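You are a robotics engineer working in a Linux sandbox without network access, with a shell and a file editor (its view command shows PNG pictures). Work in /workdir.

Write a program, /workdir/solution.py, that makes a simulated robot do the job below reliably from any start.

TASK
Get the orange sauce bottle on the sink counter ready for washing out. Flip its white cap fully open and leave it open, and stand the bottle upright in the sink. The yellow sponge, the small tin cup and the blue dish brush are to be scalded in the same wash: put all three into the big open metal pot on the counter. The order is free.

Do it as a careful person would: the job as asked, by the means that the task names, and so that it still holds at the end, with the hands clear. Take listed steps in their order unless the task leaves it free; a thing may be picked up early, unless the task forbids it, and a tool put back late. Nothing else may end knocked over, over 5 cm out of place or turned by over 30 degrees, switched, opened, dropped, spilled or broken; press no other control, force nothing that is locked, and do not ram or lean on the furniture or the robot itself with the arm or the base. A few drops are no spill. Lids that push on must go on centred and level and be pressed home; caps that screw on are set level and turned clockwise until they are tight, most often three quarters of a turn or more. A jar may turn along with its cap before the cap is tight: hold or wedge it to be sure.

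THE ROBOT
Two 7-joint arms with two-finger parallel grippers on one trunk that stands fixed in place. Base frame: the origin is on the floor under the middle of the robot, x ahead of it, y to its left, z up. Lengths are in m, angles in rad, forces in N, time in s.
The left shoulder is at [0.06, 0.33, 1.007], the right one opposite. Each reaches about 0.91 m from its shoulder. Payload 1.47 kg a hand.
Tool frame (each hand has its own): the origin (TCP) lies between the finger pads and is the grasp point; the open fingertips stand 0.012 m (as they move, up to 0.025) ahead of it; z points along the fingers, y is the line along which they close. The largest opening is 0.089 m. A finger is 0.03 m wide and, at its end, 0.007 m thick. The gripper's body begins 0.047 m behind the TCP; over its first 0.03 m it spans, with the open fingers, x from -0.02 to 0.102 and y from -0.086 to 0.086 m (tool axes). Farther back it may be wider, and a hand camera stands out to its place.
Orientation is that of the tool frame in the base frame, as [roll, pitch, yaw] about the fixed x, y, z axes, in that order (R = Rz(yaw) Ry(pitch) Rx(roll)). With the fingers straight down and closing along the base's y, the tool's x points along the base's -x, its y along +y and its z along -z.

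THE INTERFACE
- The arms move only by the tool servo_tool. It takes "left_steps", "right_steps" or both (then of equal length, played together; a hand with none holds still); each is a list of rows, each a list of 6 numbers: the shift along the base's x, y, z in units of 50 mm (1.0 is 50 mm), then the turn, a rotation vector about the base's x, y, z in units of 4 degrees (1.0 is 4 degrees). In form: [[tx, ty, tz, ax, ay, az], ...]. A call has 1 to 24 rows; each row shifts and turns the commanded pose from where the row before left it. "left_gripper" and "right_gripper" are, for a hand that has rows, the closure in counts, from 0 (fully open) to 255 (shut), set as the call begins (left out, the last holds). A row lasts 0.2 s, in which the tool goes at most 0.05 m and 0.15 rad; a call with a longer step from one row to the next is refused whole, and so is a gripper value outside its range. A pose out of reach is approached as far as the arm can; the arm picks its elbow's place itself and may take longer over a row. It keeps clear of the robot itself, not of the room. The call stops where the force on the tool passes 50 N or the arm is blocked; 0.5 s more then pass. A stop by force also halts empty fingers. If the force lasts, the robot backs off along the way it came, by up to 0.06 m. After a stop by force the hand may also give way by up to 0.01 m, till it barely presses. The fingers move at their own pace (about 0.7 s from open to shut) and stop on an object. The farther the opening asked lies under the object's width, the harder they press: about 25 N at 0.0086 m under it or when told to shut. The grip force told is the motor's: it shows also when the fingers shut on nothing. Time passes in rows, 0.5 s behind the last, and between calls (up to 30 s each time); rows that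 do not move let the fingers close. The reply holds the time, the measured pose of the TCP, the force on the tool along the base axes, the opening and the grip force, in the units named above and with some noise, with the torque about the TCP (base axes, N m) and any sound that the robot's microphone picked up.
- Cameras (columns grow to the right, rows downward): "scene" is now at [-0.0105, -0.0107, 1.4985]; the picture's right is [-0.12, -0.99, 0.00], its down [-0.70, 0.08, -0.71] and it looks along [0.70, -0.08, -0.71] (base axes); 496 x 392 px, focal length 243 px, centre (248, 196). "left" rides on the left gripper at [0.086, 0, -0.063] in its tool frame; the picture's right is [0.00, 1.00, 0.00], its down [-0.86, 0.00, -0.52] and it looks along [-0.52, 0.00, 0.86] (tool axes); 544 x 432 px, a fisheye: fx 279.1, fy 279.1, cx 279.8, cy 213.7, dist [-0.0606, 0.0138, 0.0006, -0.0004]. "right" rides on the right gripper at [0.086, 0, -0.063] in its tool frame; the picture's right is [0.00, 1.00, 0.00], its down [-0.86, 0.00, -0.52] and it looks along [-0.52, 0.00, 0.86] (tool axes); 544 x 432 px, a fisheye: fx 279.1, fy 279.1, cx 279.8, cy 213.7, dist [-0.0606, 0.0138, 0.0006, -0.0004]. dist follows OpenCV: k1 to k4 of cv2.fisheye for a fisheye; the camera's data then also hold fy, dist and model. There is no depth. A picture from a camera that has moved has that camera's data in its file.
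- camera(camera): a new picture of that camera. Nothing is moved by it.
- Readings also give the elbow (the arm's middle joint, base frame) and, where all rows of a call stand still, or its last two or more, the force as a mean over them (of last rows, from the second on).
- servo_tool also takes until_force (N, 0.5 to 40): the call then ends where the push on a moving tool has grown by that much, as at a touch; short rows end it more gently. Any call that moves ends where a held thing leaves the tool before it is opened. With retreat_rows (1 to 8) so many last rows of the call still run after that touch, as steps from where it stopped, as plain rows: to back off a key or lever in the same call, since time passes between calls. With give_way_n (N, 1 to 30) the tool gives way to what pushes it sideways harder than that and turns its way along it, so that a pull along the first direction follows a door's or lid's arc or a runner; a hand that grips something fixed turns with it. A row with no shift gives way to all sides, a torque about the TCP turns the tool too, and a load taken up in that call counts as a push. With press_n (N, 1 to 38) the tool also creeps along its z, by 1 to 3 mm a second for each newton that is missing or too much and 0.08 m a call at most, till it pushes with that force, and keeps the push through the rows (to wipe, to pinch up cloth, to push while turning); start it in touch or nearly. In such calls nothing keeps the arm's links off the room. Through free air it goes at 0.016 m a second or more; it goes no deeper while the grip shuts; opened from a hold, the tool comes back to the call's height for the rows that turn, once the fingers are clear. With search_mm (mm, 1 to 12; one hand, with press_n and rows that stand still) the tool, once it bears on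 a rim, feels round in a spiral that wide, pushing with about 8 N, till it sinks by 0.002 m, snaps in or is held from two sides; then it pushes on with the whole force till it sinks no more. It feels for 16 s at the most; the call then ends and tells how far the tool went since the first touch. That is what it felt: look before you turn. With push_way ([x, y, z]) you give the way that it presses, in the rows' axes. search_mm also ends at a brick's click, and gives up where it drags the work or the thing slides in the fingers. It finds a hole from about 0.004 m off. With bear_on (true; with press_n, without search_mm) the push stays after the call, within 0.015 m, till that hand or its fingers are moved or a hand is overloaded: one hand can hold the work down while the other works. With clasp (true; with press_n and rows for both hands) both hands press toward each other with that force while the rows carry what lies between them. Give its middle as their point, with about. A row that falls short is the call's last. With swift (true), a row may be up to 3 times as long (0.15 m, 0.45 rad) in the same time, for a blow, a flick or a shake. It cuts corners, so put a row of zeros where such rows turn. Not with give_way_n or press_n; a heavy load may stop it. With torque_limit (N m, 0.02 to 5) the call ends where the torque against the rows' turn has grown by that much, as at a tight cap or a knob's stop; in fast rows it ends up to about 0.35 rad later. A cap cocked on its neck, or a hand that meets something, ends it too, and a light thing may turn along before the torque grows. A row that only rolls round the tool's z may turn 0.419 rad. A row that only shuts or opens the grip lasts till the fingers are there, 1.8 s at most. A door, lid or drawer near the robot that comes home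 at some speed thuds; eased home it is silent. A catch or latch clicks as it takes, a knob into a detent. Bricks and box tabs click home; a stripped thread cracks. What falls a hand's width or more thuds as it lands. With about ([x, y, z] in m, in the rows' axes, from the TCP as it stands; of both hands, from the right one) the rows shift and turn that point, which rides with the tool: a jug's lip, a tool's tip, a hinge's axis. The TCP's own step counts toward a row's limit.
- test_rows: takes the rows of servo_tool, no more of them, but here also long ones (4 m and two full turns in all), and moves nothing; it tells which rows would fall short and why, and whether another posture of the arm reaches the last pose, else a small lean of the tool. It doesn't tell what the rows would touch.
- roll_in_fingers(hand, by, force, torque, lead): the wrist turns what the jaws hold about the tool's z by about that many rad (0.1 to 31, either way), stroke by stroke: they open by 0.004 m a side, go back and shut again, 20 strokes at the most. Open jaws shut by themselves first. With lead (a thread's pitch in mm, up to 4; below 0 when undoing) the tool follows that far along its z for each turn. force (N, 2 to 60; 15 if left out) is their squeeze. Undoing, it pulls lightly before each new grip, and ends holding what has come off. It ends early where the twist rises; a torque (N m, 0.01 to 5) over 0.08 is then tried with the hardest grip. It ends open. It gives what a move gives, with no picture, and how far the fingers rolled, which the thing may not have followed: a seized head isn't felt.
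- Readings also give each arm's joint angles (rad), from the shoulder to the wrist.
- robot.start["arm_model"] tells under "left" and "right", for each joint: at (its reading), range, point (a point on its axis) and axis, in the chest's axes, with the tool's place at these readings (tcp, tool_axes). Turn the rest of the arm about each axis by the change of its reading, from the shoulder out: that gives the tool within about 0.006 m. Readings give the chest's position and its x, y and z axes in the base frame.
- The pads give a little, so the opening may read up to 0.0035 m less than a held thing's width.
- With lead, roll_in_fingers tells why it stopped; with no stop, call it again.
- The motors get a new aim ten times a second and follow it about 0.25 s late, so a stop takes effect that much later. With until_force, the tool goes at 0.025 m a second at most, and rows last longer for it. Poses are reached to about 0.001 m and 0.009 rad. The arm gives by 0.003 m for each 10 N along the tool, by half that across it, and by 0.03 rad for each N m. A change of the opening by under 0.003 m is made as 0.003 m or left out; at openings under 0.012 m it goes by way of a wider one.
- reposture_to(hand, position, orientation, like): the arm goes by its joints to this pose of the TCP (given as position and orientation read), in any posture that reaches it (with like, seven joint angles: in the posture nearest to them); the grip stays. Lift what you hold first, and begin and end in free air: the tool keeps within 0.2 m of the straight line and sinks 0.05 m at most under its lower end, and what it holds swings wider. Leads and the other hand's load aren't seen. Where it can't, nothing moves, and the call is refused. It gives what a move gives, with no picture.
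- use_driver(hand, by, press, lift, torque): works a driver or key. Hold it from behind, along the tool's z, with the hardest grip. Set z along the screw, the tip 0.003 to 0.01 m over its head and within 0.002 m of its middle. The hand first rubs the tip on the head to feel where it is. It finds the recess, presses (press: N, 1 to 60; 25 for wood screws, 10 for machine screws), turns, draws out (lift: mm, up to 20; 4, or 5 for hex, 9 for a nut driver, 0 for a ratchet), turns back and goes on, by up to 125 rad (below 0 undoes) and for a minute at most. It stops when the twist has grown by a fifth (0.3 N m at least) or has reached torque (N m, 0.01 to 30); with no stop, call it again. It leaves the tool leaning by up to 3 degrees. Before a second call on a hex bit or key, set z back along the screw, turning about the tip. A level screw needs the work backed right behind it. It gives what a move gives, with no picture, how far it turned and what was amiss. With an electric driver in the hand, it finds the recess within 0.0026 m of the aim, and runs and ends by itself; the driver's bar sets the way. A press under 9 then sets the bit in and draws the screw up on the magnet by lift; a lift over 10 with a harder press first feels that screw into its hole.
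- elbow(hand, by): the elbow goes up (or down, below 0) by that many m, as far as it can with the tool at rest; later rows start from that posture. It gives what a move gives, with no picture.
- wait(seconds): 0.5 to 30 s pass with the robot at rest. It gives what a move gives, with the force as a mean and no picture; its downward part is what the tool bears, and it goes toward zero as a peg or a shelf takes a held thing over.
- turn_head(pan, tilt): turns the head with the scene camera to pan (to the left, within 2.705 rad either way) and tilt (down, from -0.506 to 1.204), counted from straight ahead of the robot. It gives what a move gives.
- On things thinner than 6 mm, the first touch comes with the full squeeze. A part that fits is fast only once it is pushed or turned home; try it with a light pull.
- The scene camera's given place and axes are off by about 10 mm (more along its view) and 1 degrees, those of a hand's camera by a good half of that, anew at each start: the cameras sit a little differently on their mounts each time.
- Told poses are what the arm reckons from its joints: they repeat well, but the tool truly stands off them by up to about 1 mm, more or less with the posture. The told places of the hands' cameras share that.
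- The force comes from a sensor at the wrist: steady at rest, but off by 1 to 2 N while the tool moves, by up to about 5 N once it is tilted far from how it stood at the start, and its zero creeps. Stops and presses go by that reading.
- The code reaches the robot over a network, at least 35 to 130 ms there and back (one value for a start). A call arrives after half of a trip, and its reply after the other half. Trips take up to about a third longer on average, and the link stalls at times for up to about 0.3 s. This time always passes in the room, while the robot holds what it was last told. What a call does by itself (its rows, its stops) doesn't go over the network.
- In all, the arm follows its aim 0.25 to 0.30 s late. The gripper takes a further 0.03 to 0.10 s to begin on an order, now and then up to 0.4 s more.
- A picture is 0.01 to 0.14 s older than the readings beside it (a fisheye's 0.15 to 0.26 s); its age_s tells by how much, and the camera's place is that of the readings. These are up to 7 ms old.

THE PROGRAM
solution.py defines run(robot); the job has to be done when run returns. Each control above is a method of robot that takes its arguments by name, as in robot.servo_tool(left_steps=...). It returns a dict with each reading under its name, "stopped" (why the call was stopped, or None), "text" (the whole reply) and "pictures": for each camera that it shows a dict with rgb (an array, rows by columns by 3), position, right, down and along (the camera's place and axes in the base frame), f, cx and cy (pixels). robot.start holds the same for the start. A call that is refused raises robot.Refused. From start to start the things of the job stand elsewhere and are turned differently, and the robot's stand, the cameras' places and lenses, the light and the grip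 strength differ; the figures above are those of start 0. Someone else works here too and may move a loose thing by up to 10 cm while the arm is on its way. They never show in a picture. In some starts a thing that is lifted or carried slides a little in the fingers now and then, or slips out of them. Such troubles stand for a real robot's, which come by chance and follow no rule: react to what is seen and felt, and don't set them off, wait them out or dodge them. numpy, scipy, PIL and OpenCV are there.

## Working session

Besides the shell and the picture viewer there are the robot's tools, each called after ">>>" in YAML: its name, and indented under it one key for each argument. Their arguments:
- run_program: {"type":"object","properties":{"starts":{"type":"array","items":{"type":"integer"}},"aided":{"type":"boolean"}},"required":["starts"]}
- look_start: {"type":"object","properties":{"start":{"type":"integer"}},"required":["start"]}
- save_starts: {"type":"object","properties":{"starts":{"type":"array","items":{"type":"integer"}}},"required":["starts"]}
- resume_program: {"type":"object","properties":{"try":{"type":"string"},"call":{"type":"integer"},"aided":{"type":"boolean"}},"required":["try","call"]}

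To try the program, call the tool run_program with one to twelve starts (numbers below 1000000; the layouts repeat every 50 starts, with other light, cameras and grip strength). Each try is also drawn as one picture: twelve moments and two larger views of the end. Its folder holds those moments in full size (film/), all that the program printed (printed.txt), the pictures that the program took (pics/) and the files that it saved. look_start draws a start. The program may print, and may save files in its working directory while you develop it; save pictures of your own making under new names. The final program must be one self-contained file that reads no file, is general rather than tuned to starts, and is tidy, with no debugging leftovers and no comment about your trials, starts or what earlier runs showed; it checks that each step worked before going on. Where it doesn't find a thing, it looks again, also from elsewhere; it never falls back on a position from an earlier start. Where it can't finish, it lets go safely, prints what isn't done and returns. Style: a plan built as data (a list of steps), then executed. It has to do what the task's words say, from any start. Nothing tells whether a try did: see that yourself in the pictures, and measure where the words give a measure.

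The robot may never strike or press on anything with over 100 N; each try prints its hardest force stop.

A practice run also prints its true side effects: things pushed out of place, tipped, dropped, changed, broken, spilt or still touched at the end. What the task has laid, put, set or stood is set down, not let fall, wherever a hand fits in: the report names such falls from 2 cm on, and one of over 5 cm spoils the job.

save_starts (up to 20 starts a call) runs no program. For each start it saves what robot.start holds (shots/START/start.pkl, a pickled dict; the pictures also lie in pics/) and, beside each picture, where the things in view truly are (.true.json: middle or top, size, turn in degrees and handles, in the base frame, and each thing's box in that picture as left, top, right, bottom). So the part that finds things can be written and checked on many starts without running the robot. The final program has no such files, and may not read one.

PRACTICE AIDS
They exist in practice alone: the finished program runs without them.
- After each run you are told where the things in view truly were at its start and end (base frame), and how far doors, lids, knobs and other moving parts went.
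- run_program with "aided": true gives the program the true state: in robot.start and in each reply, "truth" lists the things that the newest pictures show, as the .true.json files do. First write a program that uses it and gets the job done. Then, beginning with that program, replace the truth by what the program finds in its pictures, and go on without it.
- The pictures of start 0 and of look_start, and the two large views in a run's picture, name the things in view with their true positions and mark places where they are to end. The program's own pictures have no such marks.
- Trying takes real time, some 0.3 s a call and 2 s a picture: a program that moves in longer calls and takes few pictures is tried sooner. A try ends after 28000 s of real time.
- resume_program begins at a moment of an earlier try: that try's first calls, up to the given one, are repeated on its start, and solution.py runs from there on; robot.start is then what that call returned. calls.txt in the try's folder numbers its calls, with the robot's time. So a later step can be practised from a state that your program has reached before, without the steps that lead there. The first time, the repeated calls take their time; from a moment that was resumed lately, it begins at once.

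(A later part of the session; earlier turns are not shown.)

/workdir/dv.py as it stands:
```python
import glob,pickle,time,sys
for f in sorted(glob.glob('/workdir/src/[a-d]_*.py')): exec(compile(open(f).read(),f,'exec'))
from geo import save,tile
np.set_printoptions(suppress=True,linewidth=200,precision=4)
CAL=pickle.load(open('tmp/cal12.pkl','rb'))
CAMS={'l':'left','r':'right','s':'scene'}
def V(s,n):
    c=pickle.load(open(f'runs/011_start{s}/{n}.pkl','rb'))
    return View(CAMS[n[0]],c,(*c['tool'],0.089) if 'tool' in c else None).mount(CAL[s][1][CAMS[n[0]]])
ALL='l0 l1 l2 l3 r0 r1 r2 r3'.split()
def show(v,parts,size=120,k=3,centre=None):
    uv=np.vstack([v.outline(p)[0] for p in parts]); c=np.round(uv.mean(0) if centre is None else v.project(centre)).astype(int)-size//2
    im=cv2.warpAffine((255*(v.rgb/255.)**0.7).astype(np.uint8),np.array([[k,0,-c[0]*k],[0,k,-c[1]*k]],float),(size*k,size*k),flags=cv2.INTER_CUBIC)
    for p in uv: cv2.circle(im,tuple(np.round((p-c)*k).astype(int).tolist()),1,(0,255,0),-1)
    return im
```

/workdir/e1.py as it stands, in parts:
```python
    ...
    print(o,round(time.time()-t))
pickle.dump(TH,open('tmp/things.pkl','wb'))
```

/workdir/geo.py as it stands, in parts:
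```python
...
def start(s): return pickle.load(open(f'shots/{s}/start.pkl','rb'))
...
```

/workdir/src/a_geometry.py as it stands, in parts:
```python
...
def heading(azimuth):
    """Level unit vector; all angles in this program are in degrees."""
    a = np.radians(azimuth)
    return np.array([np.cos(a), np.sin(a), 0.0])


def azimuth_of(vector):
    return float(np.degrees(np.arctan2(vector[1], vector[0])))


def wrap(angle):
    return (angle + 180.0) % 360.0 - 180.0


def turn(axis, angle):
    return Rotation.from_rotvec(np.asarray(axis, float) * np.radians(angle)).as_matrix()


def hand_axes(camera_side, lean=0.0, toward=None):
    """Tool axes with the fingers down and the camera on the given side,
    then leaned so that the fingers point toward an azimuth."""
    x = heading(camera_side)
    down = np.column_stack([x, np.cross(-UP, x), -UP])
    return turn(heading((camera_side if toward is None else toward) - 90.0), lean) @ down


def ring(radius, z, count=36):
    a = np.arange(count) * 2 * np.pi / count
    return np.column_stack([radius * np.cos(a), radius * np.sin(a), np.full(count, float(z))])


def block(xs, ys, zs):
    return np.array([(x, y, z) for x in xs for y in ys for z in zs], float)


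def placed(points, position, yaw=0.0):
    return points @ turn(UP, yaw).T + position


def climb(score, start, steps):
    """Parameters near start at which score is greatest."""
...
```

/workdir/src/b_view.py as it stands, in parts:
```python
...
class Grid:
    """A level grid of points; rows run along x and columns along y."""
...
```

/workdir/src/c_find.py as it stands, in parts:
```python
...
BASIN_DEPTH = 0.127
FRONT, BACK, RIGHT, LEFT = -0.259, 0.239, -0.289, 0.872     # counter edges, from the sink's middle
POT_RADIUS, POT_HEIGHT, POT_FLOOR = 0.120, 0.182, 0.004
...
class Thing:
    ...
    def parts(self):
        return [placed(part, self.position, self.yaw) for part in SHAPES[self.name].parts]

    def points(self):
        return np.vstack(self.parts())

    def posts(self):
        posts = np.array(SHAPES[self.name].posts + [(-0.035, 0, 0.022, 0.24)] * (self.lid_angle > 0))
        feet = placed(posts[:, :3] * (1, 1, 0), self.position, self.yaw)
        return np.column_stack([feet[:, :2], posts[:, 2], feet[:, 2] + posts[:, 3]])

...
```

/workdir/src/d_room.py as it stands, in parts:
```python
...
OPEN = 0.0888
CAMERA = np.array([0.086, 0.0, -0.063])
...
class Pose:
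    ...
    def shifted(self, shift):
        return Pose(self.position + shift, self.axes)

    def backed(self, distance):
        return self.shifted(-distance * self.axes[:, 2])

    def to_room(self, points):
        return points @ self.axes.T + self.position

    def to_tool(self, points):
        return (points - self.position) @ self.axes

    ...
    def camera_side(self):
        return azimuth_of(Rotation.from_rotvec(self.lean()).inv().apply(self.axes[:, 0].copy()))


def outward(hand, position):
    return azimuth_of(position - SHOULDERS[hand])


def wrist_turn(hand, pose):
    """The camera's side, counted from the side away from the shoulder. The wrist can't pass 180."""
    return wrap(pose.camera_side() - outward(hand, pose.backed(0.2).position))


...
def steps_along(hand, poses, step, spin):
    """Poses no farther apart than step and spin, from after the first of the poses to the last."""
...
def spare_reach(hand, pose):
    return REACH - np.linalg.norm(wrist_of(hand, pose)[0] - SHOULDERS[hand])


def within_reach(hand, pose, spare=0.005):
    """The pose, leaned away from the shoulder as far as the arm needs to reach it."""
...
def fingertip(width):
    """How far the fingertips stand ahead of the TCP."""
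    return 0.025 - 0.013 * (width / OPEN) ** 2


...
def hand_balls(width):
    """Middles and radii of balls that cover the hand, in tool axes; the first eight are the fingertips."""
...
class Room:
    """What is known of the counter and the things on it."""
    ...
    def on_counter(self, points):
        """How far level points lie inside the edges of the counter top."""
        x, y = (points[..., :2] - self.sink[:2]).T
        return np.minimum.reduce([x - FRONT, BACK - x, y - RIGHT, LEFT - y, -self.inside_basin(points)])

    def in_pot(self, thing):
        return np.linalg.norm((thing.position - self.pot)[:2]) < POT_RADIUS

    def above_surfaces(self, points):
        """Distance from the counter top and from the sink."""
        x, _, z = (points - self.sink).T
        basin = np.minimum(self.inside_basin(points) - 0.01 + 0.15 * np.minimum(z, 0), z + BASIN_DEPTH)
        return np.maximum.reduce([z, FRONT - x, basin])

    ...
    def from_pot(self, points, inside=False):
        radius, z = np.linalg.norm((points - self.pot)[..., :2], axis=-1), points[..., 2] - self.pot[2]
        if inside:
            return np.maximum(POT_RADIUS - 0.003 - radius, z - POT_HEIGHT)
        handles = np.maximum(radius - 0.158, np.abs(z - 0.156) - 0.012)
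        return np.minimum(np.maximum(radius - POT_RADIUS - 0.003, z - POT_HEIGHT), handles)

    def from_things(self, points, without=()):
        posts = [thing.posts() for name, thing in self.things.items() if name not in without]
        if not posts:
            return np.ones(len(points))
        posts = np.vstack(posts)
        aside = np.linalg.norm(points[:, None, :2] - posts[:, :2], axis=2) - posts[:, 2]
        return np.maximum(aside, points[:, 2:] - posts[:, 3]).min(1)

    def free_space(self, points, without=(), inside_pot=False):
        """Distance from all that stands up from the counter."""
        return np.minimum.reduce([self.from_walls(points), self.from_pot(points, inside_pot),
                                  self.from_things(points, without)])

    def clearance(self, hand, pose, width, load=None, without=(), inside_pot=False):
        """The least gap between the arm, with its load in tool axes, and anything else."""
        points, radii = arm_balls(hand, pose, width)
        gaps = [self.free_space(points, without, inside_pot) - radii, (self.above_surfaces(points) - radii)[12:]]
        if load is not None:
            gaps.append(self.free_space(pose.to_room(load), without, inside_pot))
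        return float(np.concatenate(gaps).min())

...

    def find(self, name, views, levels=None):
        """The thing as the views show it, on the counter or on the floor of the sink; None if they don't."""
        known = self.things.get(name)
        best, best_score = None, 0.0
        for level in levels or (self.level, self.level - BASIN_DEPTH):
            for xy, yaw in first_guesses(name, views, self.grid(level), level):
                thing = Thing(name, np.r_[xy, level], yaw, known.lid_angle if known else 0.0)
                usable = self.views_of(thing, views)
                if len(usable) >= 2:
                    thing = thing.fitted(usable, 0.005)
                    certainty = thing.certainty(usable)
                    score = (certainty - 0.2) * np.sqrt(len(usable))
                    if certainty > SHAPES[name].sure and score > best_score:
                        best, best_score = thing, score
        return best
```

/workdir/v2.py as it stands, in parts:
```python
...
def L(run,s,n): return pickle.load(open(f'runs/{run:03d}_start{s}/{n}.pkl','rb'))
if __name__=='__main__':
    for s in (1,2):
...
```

```bash
cd /workdir; python - <<'E'
s=open('src/d_room.py').read()
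s=s.replace('''    def find(self, name, views, levels=None):
        """The thing as the views show it, on the counter or on the floor of the sink; None if they don't."""
        known = self.things.get(name)
        best, best_score = None, 0.0
        for level in levels or (self.level, self.level - BASIN_DEPTH):
''','''    def find(self, name, views):
        """The thing as the views show it, on the counter or on the floor of the sink; None if they don't."""
        known = self.things.get(name)
        best, best_score = None, 0.0
        for level in (self.level, self.level - BASIN_DEPTH)[:1 if name == "cup" else 2]:
''')
open('src/d_room.py','w').write(s)
s=open('src/c_find.py').read()
s=s.replace('''    def points(self):
        return np.vstack(self.parts())
''','''    def points(self):
        bristles = [ring(0.024, 0.002, 12) + (0.099, 0, 0)] if self.name == "brush" else []
        return np.vstack(self.parts() + [placed(part, self.position, self.yaw) for part in bristles])

    def frame(self):
        return Pose(self.position, turn(UP, self.yaw))
''')
open('src/c_find.py','w').write(s)
E
cat > src/e_plan.py <<'E'


# ---------------------------------------------------------------- choosing poses

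@dataclass
class Grip:
    point: tuple            # where the pads bear, in the thing's axes
    sides: tuple            # camera sides that close the jaws the right way, from the thing's turn
    leans: range
    best_lean: float
    opening: float
    widths: tuple           # least and greatest reading of a good hold


GRIPS = {
    "sponge": Grip((0, 0, 0.013), (0, 180), range(-25, 36, 5), 0, 0.086, (0.012, 0.066)),
    "cup": Grip((0, 0, 0.036), tuple(range(0, 360, 10)), range(-35, 31, 5), -10, OPEN, (0.068, 0.083)),
    "brush": Grip((0, 0, 0.023), (0, 180), range(0, 41, 5), 40, 0.055, (0.009, 0.028)),
    "bottle": Grip((0, 0, 0.187), (0, 180), range(-20, 26, 5), 0, 0.07, (0.035, 0.044)),
}
HOVER = 0.07
WRIST_LIMIT = 145.0


def rate(room, hand, poses, width, load=None, without=()):
    """The clearance along some poses, up to what is ample; below 0 if the arm can't take them."""
    if any(abs(wrist_turn(hand, pose)) > WRIST_LIMIT for pose in poses) or spare_reach(hand, poses[0]) < 0:
        return -1.0
    return min(0.022, *(room.clearance(hand, pose, width, load, without) for pose in poses))


def grasps(room, hand, thing):
    """All the ways in which the hand can take the thing, the best first, with their clearances."""
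    grip, found = GRIPS[thing.name], []
    tip = fingertip(np.mean(grip.widths))
    for side in grip.sides:
        for lean in grip.leans:
            pose = Pose(thing.frame().to_room(np.array(grip.point)), hand_axes(thing.yaw + side, lean))
            pose = pose.backed(tip - 0.012)
            lowest = pose.to_room(block((-0.015, 0.015), (0,), (tip,)))[:, 2].min()
            pose = pose.shifted(max(0.0, thing.position[2] + 0.005 - lowest) * UP)
            gap = rate(room, hand, [pose.backed(d) for d in (0, HOVER / 2, HOVER)], grip.opening, without=[thing.name])
            if gap > 0.006 and spare_reach(hand, within_reach(hand, pose.backed(HOVER))) > 0:
                worth = gap - 0.0004 * abs(lean - grip.best_lean) - 0.00002 * abs(wrist_turn(hand, pose))
                found.append((worth, gap, pose))
    return [(pose, gap) for _, gap, pose in sorted(found, key=lambda entry: -entry[0])]


@dataclass
class Load:
    """A thing in the hand, with the tool's pose in the thing's own axes."""
    thing: Thing
    grasp: Pose

    @staticmethod
    def of(thing, pose):
        frame = thing.frame()
        return Load(thing, Pose(frame.to_tool(pose.position), frame.axes.T @ pose.axes))

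    def points(self):
        """Points of the thing in tool axes."""
        return self.grasp.to_tool(replace(self.thing, position=np.zeros(3), yaw=0.0).points()[::3])

    def pose_for(self, thing):
        """The tool's pose that stands the load in the place of thing."""
        frame = thing.frame()
        return Pose(frame.to_room(self.grasp.position), frame.axes @ self.grasp.axes)

    def carried_by(self, pose):
        """The load as it is when the tool has this pose, and its tilt."""
        axes = pose.axes @ self.grasp.axes.T
        thing = replace(self.thing, position=pose.position - axes @ self.grasp.position, yaw=azimuth_of(axes[:, 0]))
        return thing, float(np.degrees(np.arccos(np.clip(axes[2, 2], -1, 1))))


def route(room, hand, start, goal, width, load=None, without=()):
    """The lowest clear way from start to goal, as a list of poses; None if there is none."""
    points = None if load is None else load.points()
    upright = load is not None and load.thing.name == "bottle"

    def gap(pose):
        low = pose.to_room(hand_balls(round(width, 3))[0][:8] if points is None else points)
        return min(room.clearance(hand, pose, width, points, without), room.above_surfaces(low).min() + 0.012,
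                   spare_reach(hand, pose) + 0.025)

    needed = min(0.022, gap(start), gap(goal)) - 0.003
    best, best_gap = None, min(0.008, needed)
    ways = [[start, goal]]
    for rise in np.arange(0.0, 0.25, 0.04):
        for pull in (0.0, 0.06, 0.14):
            z = max(start.position[2], goal.position[2]) + rise
            vias = [Pose(np.r_[(pose.position - pull * heading(outward(hand, pose.position)))[:2], z], pose.axes)
                    for pose in (start, goal)]
            ways.append([start, *(via if upright else within_reach(hand, via) for via in vias), goal])
    for way in ways:
        least = 1.0
        for pose in steps_along(hand, way, 0.025, 12):
            least = min(least, gap(pose))
            if least < best_gap:
                break
        if least >= needed:
            return way
        if least > best_gap:
            best, best_gap = way, least
    return best


POT_PLACES = {"sponge": (135.0, 0.06), "cup": (-95.0, 0.06), "brush": (180.0, 0.0)}   # bearing and radius


def way_into_pot(room, load, width):
    """Poses of the left hand from above the rim down to where the load meets the bottom of the pot."""
    name, points = load.thing.name, load.points()
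    away = outward("left", room.pot)
    bearing, radius = POT_PLACES[name]
    place = room.pot + radius * heading(away + bearing)
    others = [other for other, thing in room.things.items() if other == name or room.in_pot(thing)]
    outside = [other for other in room.things if other == name or other not in others]

    def pose_at(q, side, lowest):
        axes = Rotation.from_rotvec(np.radians([q[2], q[3], 0])).as_matrix() @ hand_axes(side)
        return Pose(room.pot + (q[0], q[1], lowest - (points @ axes[2]).min()), axes)

    def slack(pose):
        return min(room.clearance("left", pose, width, None, [name], True) - 0.012, spare_reach("left", pose),
                   room.from_pot(pose.to_room(points), True).min() - 0.007,
                   (WRIST_LIMIT - abs(wrist_turn("left", pose))) / 1000)

    def worth(q):
        pose = pose_at(q, q[4], POT_FLOOR)
        thing, tilt = load.carried_by(pose)
        apart = room.from_things(pose.to_room(points), outside).min()
        return (5 * min(slack(pose), 0.0) + 0.5 * min(slack(pose), 0.005) + min(apart, 0.005) - 0.0005 * tilt
                - 0.4 * np.linalg.norm((thing.position - place)[:2]))

    lean = 10 * heading(away - 90)[:2]
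    bottom = max((climb(worth, [0, 0, *lean, away + side], (0.01, 0.01, 5, 5, 15)) for side in (-70, 0, 70)), key=worth)
    side, q, way = bottom[4], bottom[:4], [pose_at(bottom, bottom[4], POT_FLOOR)]
    for lowest in np.linspace(POT_FLOOR, POT_HEIGHT + 0.025, 8)[1:]:
        def ease(p, last=q):
            change = np.linalg.norm((p - last) * (1, 1, 0.002, 0.002))
            return min(slack(pose_at(p, side, lowest)), 0.008) - 0.1 * change
        q = climb(ease, q, (0.005, 0.005, 3, 3))
        way.insert(0, pose_at(q, side, lowest))
    return way if min(slack(pose) for pose in steps_along("left", way, 0.01, 5)) > -0.007 else None


def free_spots(room, thing, yaws, wish):
    """Places where the thing stands well on the counter, the nearest to wish first."""
    grid = Grid(room.sink[0] + np.array([FRONT, 0.0]), room.sink[1] + np.array([RIGHT, LEFT]), 0.01)
    spots = grid.at(room.level).reshape(-1, 3)
    spots = spots[(room.on_counter(spots) > 0.03) & (room.free_space(spots + 0.01 * UP, [thing.name]) > 0.05)]
    for spot in spots[np.argsort(np.linalg.norm((spots - wish)[:, :2], axis=1))]:
        for yaw in yaws:
            moved = replace(thing, position=spot, yaw=yaw)
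            points = moved.points()
            if room.on_counter(points).min() > 0.015 and room.free_space(points, [thing.name]).min() > 0.025:
                yield moved


def lookouts(room, hand, target, distance, start, count):
    """Poses from which the hand's camera sees the target, well apart from each other."""
    sight = np.array([-np.sin(np.radians(22)), 0.0, np.cos(np.radians(22))])
    options = []
    for far in (distance, distance + 0.06, distance + 0.12):
        for side in range(-120, 121, 30):
            for lean in (0, 22, 45):
                axes = hand_axes(outward(hand, target) + side, lean)
                pose = Pose(target - axes @ (CAMERA + far * sight), axes)
                line = np.linspace(pose.to_room(CAMERA), target, 20)[:-3]
                if (rate(room, hand, [pose], OPEN) > 0.02 and pose.position[2] > room.level + 0.1
                        and room.from_pot(line, room.from_pot(target[None])[0] < 0).min() > 0.01):
                    options.append(pose)
        if len(options) >= 3 * count:
            break
    chosen = sorted(options, key=lambda pose: np.linalg.norm(pose.position - start.position)
                    + 0.001 * abs(wrist_turn(hand, pose) - wrist_turn(hand, start)))[:1]
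    while 0 < len(chosen) < min(count, len(options)):
        chosen.append(max(options, key=lambda pose: min(
            np.linalg.norm(pose.to_room(CAMERA) - other.to_room(CAMERA)) for other in chosen)
            - 0.0002 * abs(wrist_turn(hand, pose) - wrist_turn(hand, chosen[-1]))))
    return chosen
E
sed -i 's/\[a-d\]_/[a-e]_/' dv.py
cat > e2.py <<'E'
from dv import *
TH=pickle.load(open('tmp/things.pkl','rb'))
def mkroom(s):
    T=TH[s]; room=Room(T['sink']); room.pot=T['pot']
    for n in ('bottle','brush','sponge'): room.things[n]=Thing(n,*T[n])
    room.things['cup']=Thing('cup',T['sink']+[-0.028,0.543,0],0)
    return room
def desc(h,p): return f"{p.position.round(3)} side {p.camera_side():.0f} turn {wrist_turn(h,p):.0f} lean {np.degrees(p.lean()[:2]).round()} reach {spare_reach(h,p):.3f}"
if __name__=='__main__':
  for s in map(int,sys.argv[1:]):
    room=mkroom(s); print('=== start',s); away=outward('left',room.pot)
    t=time.time(); sp=room.things['sponge']; g,gap=grasps(room,'right',sp)[0]; print('sponge right',desc('right',g),round(gap,3))
    load=Load.of(sp,g)
    for m in free_spots(room,sp,(90,120),room.sink+[-0.21,0.2,0]):
        if rate(room,'right',[load.pose_for(m)],0.086,None,['sponge'])>0.015:
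            G=grasps(room,'left',m)
            if G and G[0][1]>0.015: break
    print('relay',(m.position-room.sink),m.yaw,round(time.time()-t,1)); room.things['sponge']=m
    for n in ('sponge','cup','brush'):
        t=time.time(); th=room.things[n]; g,gap=grasps(room,'left',th)[0]; print(n,desc('left',g),round(gap,3))
        load=Load.of(th,g); W=way_into_pot(room,load,GRIPS[n].opening)
        if W is None: print('NO WAY'); continue
        for p in W[::7]+W[3:4]: print('    ',desc('left',p),'clear %.3f load %.3f'%(room.clearance('left',p,GRIPS[n].opening,None,[n],True),room.from_pot(p.to_room(load.points()),True).min()))
        th,tilt=load.carried_by(W[-1]); rel=turn(UP,-away)@(th.position-room.pot)
        print('   ->',rel,'yaw',round(wrap(th.yaw-away)),'tilt',round(tilt),'apart %.3f'%room.from_things(W[-1].to_room(load.points()),[n]).min(),round(time.time()-t,1))
        r=route(room,'left',within_reach('left',g.backed(HOVER)),W[0],0.05,load,[n]); print('   route',None if r is None else [p.position.round(2).tolist() for p in r],round(time.time()-t,1))
        room.things[n]=replace(th,position=np.r_[th.position[:2],room.level+POT_FLOOR])
E
python e2.py 1 2 4
```

```text
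=== start 1
sponge right [ 0.584 -0.394  0.858] side 62 turn 66 lean [-9.  5.] reach 0.160 0.021
relay [-0.209  0.091  0.   ] 90 0.1
sponge [ 0.559 -0.083  0.856] side -90 turn -50 lean [ 0. -0.] reach 0.060 0.022
     [0.762 0.224 1.076] side -46 turn -34 lean [ 10. -19.] reach 0.008 clear 0.060 load 0.040
     [0.745 0.229 0.863] side -46 turn -35 lean [11.  2.] reach 0.000 clear 0.012 load 0.015
     [0.767 0.223 0.983] side -46 turn -34 lean [ 11. -12.] reach 0.008 clear 0.022 load 0.041
   -> [-0.0402  0.0406  0.0075] yaw 146 tilt 11 apart 0.093 1.4
   route [[0.56, -0.08, 0.93], [0.56, -0.08, 1.08], [0.76, 0.22, 1.08], [0.76, 0.22, 1.08]] 1.4
cup [0.74  0.371 0.867] side 90 turn 77 lean [-35.  -0.] reach 0.005 0.022
     [0.773 0.186 1.091] side -77 turn -69 lean [-15. -20.] reach 0.008 clear 0.063 load 0.064
     [0.763 0.179 0.89 ] side -77 turn -68 lean [-11.  -2.] reach 0.001 clear 0.013 load 0.051
     [0.777 0.185 1.005] side -77 turn -69 lean [-14. -13.] reach 0.008 clear 0.032 load 0.060
   -> [-0.0006 -0.034   0.0327] yaw -156 tilt 46 apart 0.003 1.6
   route [[0.74, 0.41, 0.92], [0.74, 0.41, 1.09], [0.77, 0.19, 1.09], [0.77, 0.19, 1.09]] 1.7
brush [0.561 0.09  0.862] side 90 turn 126 lean [40. -0.] reach 0.061 0.022
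     [0.753 0.192 1.109] side -11 turn 0 lean [ -5. -19.] reach 0.008 clear 0.074 load 0.030
     [0.777 0.186 0.925] side -11 turn 1 lean [-2. -9.] reach 0.006 clear 0.013 load 0.007
     [0.758 0.191 1.034] side -11 turn 0 lean [ -4. -13.] reach 0.008 clear 0.052 load 0.022
   -> [-0.0085 -0.      0.0635] yaw 0 tilt 31 apart 0.007 1.4
   route [[0.56, 0.04, 0.92], [0.56, 0.04, 1.11], [0.75, 0.19, 1.11], [0.75, 0.19, 1.11]] 1.5
=== start 2
sponge right [ 0.532 -0.544  0.861] side 58 turn 77 lean [-13.   8.] reach 0.173 0.022
relay [-0.209  0.091  0.   ] 90 0.0
sponge [ 0.509 -0.234  0.859] side -90 turn -39 lean [-5.  0.] reach 0.005 0.022
     [0.72  0.077 1.075] side -57 turn -31 lean [  8. -21.] reach 0.008 clear 0.056 load 0.035
     [0.705 0.083 0.869] side -57 turn -33 lean [12. -1.] reach 0.000 clear 0.012 load 0.014
     [0.725 0.074 0.982] side -57 turn -32 lean [ 10. -14.] reach 0.008 clear 0.021 load 0.037
   -> [-0.0424  0.0423  0.011 ] yaw 148 tilt 16 apart 0.073 1.5
   route [[0.51, -0.23, 0.93], [0.51, -0.23, 1.07], [0.72, 0.08, 1.07], [0.72, 0.08, 1.07]] 1.5
cup [0.69  0.219 0.869] side 100 turn 101 lean [-30.  -5.] reach 0.095 0.021
     [ 0.711 -0.013  1.088] side 64 turn 85 lean [-34.  -9.] reach 0.008 clear 0.053 load 0.036
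     [ 0.7   -0.015  0.877] side 64 turn 85 lean [-28.   8.] reach 0.000 clear 0.012 load 0.021
     [ 0.716 -0.015  0.999] side 64 turn 85 lean [-31.  -4.] reach 0.008 clear 0.021 load 0.025
   -> [-0.0009 -0.0559  0.0077] yaw -11 tilt 5 apart 0.015 1.8
   route [[0.68, 0.25, 0.93], [0.68, 0.25, 1.09], [0.71, -0.01, 1.09], [0.71, -0.01, 1.09]] 1.8
brush [ 0.512 -0.06   0.864] side 90 turn 138 lean [35. -0.] reach 0.004 0.022
NO WAY
=== start 4
sponge right [ 0.431 -0.442  0.859] side 61 turn 72 lean [-9.  5.] reach 0.300 0.022
relay [-0.209  0.091  0.   ] 90 0.1
sponge [ 0.409 -0.135  0.856] side -90 turn -37 lean [ 0. -0.] reach 0.125 0.022
     [0.606 0.173 1.074] side -63 turn -43 lean [14.  7.] reach 0.014 clear 0.054 load 0.048
     [0.601 0.183 0.869] side -63 turn -44 lean [12.  5.] reach 0.106 clear 0.013 load 0.010
     [0.606 0.173 0.987] side -63 turn -43 lean [14.  7.] reach 0.053 clear 0.028 load 0.019
   -> [-0.0424  0.0424  0.0131] yaw 137 tilt 13 apart 0.071 1.3
   route [[0.41, -0.13, 0.93], [0.41, -0.13, 1.07], [0.61, 0.17, 1.07], [0.61, 0.17, 1.07]] 1.3
cup [0.59  0.319 0.868] side 80 turn 69 lean [-34.   6.] reach 0.131 0.022
     [0.605 0.081 1.078] side 71 turn 86 lean [-28.  11.] reach 0.034 clear 0.048 load 0.025
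     [0.601 0.077 0.876] side 71 turn 87 lean [-26.  11.] reach 0.101 clear 0.014 load 0.014
     [0.605 0.081 0.991] side 71 turn 86 lean [-28.  11.] reach 0.069 clear 0.024 load 0.019
   -> [-0.0054 -0.0598  0.0087] yaw 10 tilt 7 apart 0.016 1.9
   route [[0.6, 0.36, 0.93], [0.6, 0.36, 1.08], [0.6, 0.08, 1.08], [0.6, 0.08, 1.08]] 2.0
brush [0.394 0.052 0.863] side 93 turn 142 lean [35.  2.] reach 0.155 0.022
     [0.635 0.13  1.129] side -63 turn -45 lean [-2. -3.] reach 0.008 clear 0.096 load 0.025
     [0.633 0.135 0.919] side -63 turn -46 lean [-7. -5.] reach 0.116 clear 0.011 load 0.006
     [0.636 0.13  1.045] side -63 turn -45 lean [-1. -1.] reach 0.040 clear 0.062 load 0.015
   -> [0.0016 0.0097 0.0568] yaw 136 tilt 27 apart 0.005 1.0
   route [[0.4, 0.01, 0.92], [0.4, 0.01, 1.17], [0.64, 0.13, 1.17], [0.64, 0.13, 1.13]] 1.1
```

```bash
cd /workdir && ls && wc -l src/* && cat src/a_geometry.py src/b_view.py
```

```text
c12.py
cal.py
d.py
dv.py
e1.py
e2.py
geo.py
kin.py
m.py
m2.py
m3.py
m4.py
pics
runs
shots
solution.py
src
start0
t.py
tmp
v.py
v2.py
x1.py
xlib.py
   61 src/a_geometry.py
  219 src/b_view.py
  171 src/c_find.py
  223 src/d_room.py
  182 src/e_plan.py
  856 total
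from dataclasses import dataclass, replace
from functools import lru_cache

import cv2
import numpy as np
from scipy.optimize import least_squares, minimize
from scipy.spatial.transform import Rotation

UP = np.array([0.0, 0.0, 1.0])


# ---------------------------------------------------------------- geometry

def heading(azimuth):
    """Level unit vector; all angles in this program are in degrees."""
    a = np.radians(azimuth)
    return np.array([np.cos(a), np.sin(a), 0.0])


def azimuth_of(vector):
    return float(np.degrees(np.arctan2(vector[1], vector[0])))


def wrap(angle):
    return (angle + 180.0) % 360.0 - 180.0


def turn(axis, angle):
    return Rotation.from_rotvec(np.asarray(axis, float) * np.radians(angle)).as_matrix()


def hand_axes(camera_side, lean=0.0, toward=None):
    """Tool axes with the fingers down and the camera on the given side,
    then leaned so that the fingers point toward an azimuth."""
    x = heading(camera_side)
    down = np.column_stack([x, np.cross(-UP, x), -UP])
    return turn(heading((camera_side if toward is None else toward) - 90.0), lean) @ down


def ring(radius, z, count=36):
    a = np.arange(count) * 2 * np.pi / count
    return np.column_stack([radius * np.cos(a), radius * np.sin(a), np.full(count, float(z))])


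def block(xs, ys, zs):
    return np.array([(x, y, z) for x in xs for y in ys for z in zs], float)


def placed(points, position, yaw=0.0):
    return points @ turn(UP, yaw).T + position


def climb(score, start, steps):
    """Parameters near start at which score is greatest."""
    best, steps = np.array(start, float), np.array(steps, float)
    for scale in (1.0, 0.4):
        simplex = np.vstack([np.zeros(len(best)), scale * np.eye(len(best))])
        found = minimize(lambda u: -score(best + u * steps), simplex[0], method="Nelder-Mead",
                         options={"initial_simplex": simplex, "xatol": 0.03, "fatol": 1.0})
        best = best + found.x * steps
    return best


# ---------------------------------------------------------------- pictures

class View:
    """One picture, with the geometry of its camera."""

    def __init__(self, camera, picture, hand=None):
        self.camera, self.hand, self.rgb = camera, hand, np.ascontiguousarray(picture["rgb"])
        self.told_position = np.array(picture["position"], float)
        self.told_axes = np.array([picture[k] for k in ("right", "down", "along")], float)
        self.focal = np.array([picture["f"], picture.get("fy", picture["f"])], float)
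        self.centre = np.array([picture["cx"], picture["cy"]], float)
        self.dist = np.array(picture["dist"], float) if picture.get("model") == "fisheye" else None
        self.mount(np.zeros(6))

    def mount(self, error):
        """Correct the camera's place by a shift and a turn in its own axes."""
        self.position = self.told_position + error[:3] @ self.told_axes
        self.axes = Rotation.from_rotvec(error[3:]).as_matrix().T @ self.told_axes
        self.maps = {}
        return self

    def bend(self, angle):
        k, a2 = self.dist, angle * angle
        return 1 + a2 * (k[0] + a2 * (k[1] + a2 * (k[2] + a2 * k[3])))

    def project(self, points):
        q = (np.asarray(points, float) - self.position) @ self.axes.T
        if self.dist is None:
            return self.centre + self.focal * q[..., :2] / np.maximum(q[..., 2:], 1e-3)
        r = np.linalg.norm(q[..., :2], axis=-1, keepdims=True) + 1e-12
        angle = np.minimum(np.arctan2(r, q[..., 2:]), 1.7)
        return self.centre + self.focal * q[..., :2] / r * angle * self.bend(angle)

    def rays(self, pixels):
        m = (np.asarray(pixels, float) - self.centre) / self.focal
        r = np.linalg.norm(m, axis=-1, keepdims=True) + 1e-12
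        angle = np.arctan(r)
        if self.dist is not None:
            for _ in range(10):
                angle = r / self.bend(angle)
        return np.concatenate([m / r * np.sin(angle), np.cos(angle)], axis=-1) @ self.axes

    def on_level(self, pixels, z):
        d = self.rays(pixels)
        return self.position + d * (z - self.position[2]) / d[..., 2:]

    def clear_pixels(self):
        """1 where the picture shows the room, 0 on its border and on the camera's own fingers."""
        valid = np.zeros(self.rgb.shape[:2], np.uint8)
        valid[2:-2, 2:-2] = 1
        if self.dist is not None:
            rows, cols = np.indices(valid.shape)
            valid[np.hypot(cols - self.centre[0], rows - self.centre[1]) > 1.0 * self.focal[0]] = 0
        if self.hand is not None:
            valid[int(0.88 * len(valid)):] = 0
            position, axes, width = self.hand
            tip = 0.027 - 0.013 * (width / 0.089) ** 2
            for side in (-1, 1):
                inner = side * (width / 2 - 0.002)
                for part in (block((-0.017, 0.017), (inner, inner + side * 0.014), (tip, -0.04)),
                             block((-0.02, 0.02), (inner, inner + side * 0.04), (-0.032, -0.07))):
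                    corners = self.project(part @ axes.T + position).astype(np.int32)
                    cv2.fillConvexPoly(valid, cv2.convexHull(corners), 0)
        return valid.astype(np.float32)

    def map(self, kind):
        if kind not in self.maps:
            self.maps[kind] = (self.clear_pixels() if kind == "clear" else
                               edge_field(self.rgb) if kind == "edges" else colour_map(self.rgb, kind))
        return self.maps[kind]

    def from_above(self, image, points):
        """The image as seen at a grid of points in the room."""
        return sample(image, self.project(points))

    def outline(self, points, count=64):
        """Evenly spaced pixels round a convex body, with their outward normals."""
        hull = cv2.convexHull(self.project(points).astype(np.float32))[:, 0]
        hull = np.vstack([hull, hull[:1]])
        run = np.r_[0, np.cumsum(np.linalg.norm(np.diff(hull, axis=0), axis=1))]
        at = np.arange(count) * run[-1] / count
        pixels = np.column_stack([np.interp(at, run, hull[:, 0]), np.interp(at, run, hull[:, 1])])
        along = np.roll(pixels, -1, 0) - np.roll(pixels, 1, 0)
        along /= np.linalg.norm(along, axis=1, keepdims=True) + 1e-9
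        return pixels, np.column_stack([along[:, 1], -along[:, 0]])

    def edges_along(self, pixels, normals):
        field = sample(self.map("edges"), pixels)
        along = field[:, 0] * (normals[:, 0] ** 2 - normals[:, 1] ** 2) + field[:, 1] * 2 * normals.prod(1)
        return along * sample(self.map("clear"), pixels)

    def edge_support(self, points):
        """How well edges in the picture follow the outline of a convex body."""
        return float(np.mean(self.edges_along(*self.outline(points))))

    def colour_support(self, points, colour):
        """How well a colour ends at the outline of a convex body."""
        pixels, normals = self.outline(points)
        steps = np.array([1.0, 2.0, 4.0])[:, None, None] * normals
        drop = sample(self.map(colour), pixels - steps) - sample(self.map(colour), pixels + steps)
        return float(np.mean(drop * sample(self.map("clear"), pixels)))

    def shows(self, points):
        """Share of the points that lie in the clear part of the picture."""
        return float(np.mean(sample(self.map("clear"), self.project(points))))


def sample(image, pixels):
    pixels = np.asarray(pixels, np.float32)
    if pixels.ndim == 2:
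        return sample(image, pixels[None])[0]
    return cv2.remap(image, pixels[..., 0], pixels[..., 1], cv2.INTER_LINEAR)


def edge_field(rgb):
    """Edge direction as a doubled angle, scaled by the edge's strength among its neighbours."""
    image = cv2.GaussianBlur(np.sqrt(rgb.astype(np.float32) + 4), (0, 0), 1.0)
    gx, gy = cv2.Sobel(image, -1, 1, 0) / 8, cv2.Sobel(image, -1, 0, 1) / 8
    strength = np.sqrt((gx * gx + gy * gy).sum(2)) + 1e-6
    scale = strength * (cv2.GaussianBlur(strength, (0, 0), 5.0) + 0.1 + 0.3 * strength)
    return np.dstack([(gx * gx - gy * gy).sum(2) / scale, 2 * (gx * gy).sum(2) / scale])


def ramp(values, low, high):
    return np.clip((values - low) / (high - low), 0, 1)


COLOURS = {  # hue, half width of the hue, saturation from which it counts
    "yellow": (52, 15, 0.50),
    "orange": (22, 10, 0.66),
    "blue": (222, 18, 0.35),
}


def colour_map(rgb, name):
    image = cv2.GaussianBlur(rgb.astype(np.float32) / 255, (0, 0), 0.8)
    hue, saturation, value = cv2.split(cv2.cvtColor(image, cv2.COLOR_RGB2HSV))
    middle, width, least = COLOURS[name]
    return (ramp(np.abs(wrap(hue - middle)), width + 4, width - 2)
            * ramp(saturation, least - 0.08, least + 0.08) * ramp(value, 0.08, 0.16)).astype(np.float32)


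class Grid:
    """A level grid of points; rows run along x and columns along y."""

    def __init__(self, x_range, y_range, step):
        self.step = step
        self.x, self.y = np.meshgrid(np.arange(*x_range, step), np.arange(*y_range, step), indexing="ij")

    def at(self, z):
        return np.dstack([self.x, self.y, np.full_like(self.x, z)])

    def edges(self, view, z):
        points = self.at(z)
        return edge_field(view.from_above(view.rgb, points)) * self.clear(view, points)[..., None]

    @staticmethod
    def clear(view, points):
        return cv2.erode(view.from_above(view.map("clear"), points), np.ones((5, 5), np.uint8))

    def match(self, field, points, normals):
        """Mean edge support for a level curve, for each place of its origin on the grid."""
        cells = np.round(points[:, :2] / self.step).astype(int)
        reach = np.abs(cells).max(0)
        kernels = np.zeros((2, *(2 * reach + 1)), np.float32)
        where = tuple((cells + reach).T)
        np.add.at(kernels[0], where, normals[:, 1] ** 2 - normals[:, 0] ** 2)
        np.add.at(kernels[1], where, 2 * normals[:, 0] * normals[:, 1])
        return sum(cv2.filter2D(field[..., k], -1, kernels[k], borderType=cv2.BORDER_CONSTANT)
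                   for k in (0, 1)) / len(points)

    def peaks(self, score, count):
        top = np.flatnonzero(score >= cv2.dilate(score, np.ones((9, 9), np.uint8)))
        top = top[np.argsort(-score.ravel()[top])[:count]]
        return np.column_stack([self.x.ravel()[top], self.y.ravel()[top]])


def calibrate(views, level):
    """The counter's height and each camera's mounting error, found by making
    the pattern of the counter top agree in all views."""
    grid = Grid((0.3, 1.05), (-0.7, 0.7), 0.0012)
    points = grid.at(level)
    features = []
    for view in views:
        grey = cv2.cvtColor(view.from_above(view.rgb, points), cv2.COLOR_RGB2GRAY)
        mask = (grid.clear(view, points) > 0.5).astype(np.uint8)
        keys, codes = cv2.SIFT_create(3000, contrastThreshold=0.02).detectAndCompute(
            cv2.createCLAHE(3.0, (6, 6)).apply(grey), mask)
        spots = sample(points.astype(np.float32), [key.pt for key in keys]).astype(float)
        features.append((spots, view.project(spots), codes))
    pairs = []
    for i, (spots, pixels, codes) in enumerate(features):
        for j, (other_spots, other_pixels, other_codes) in enumerate(features[:i]):
            near = np.linalg.norm(spots[:, None, :2] - other_spots[None, :, :2], axis=2) < 0.04
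            matches = cv2.BFMatcher().knnMatch(codes, other_codes, 2, mask=near.astype(np.uint8))
            good = np.array([(m[0].queryIdx, m[0].trainIdx) for m in matches
                             if len(m) == 2 and m[0].distance < 0.65 * m[1].distance])
            if len(good) >= 10:
                pairs.append((views[i], pixels[good[:, 0]], views[j], other_pixels[good[:, 1]]))
    cameras = sorted({view.camera for view in views})
    spread = np.r_[0.003, np.tile([0.006] * 3 + [0.012] * 3, len(cameras))]

    def apply(x):
        errors = {camera: x[1 + 6 * k:7 + 6 * k] for k, camera in enumerate(cameras)}
        for view in views:
            view.mount(errors[view.camera])
        return level + x[0], errors

    def misfit(x):
        z = apply(x)[0]
        return np.concatenate([(a.on_level(p, z) - b.on_level(q, z))[:, :2].ravel() / 0.001
                               for a, p, b, q in pairs] + [x / spread])

    x = np.zeros(len(spread))
    for scale in (4.0, 1.0, 0.7):
        x = least_squares(misfit, x, loss="cauchy", f_scale=scale, x_scale=0.01).x
    return apply(x)
```

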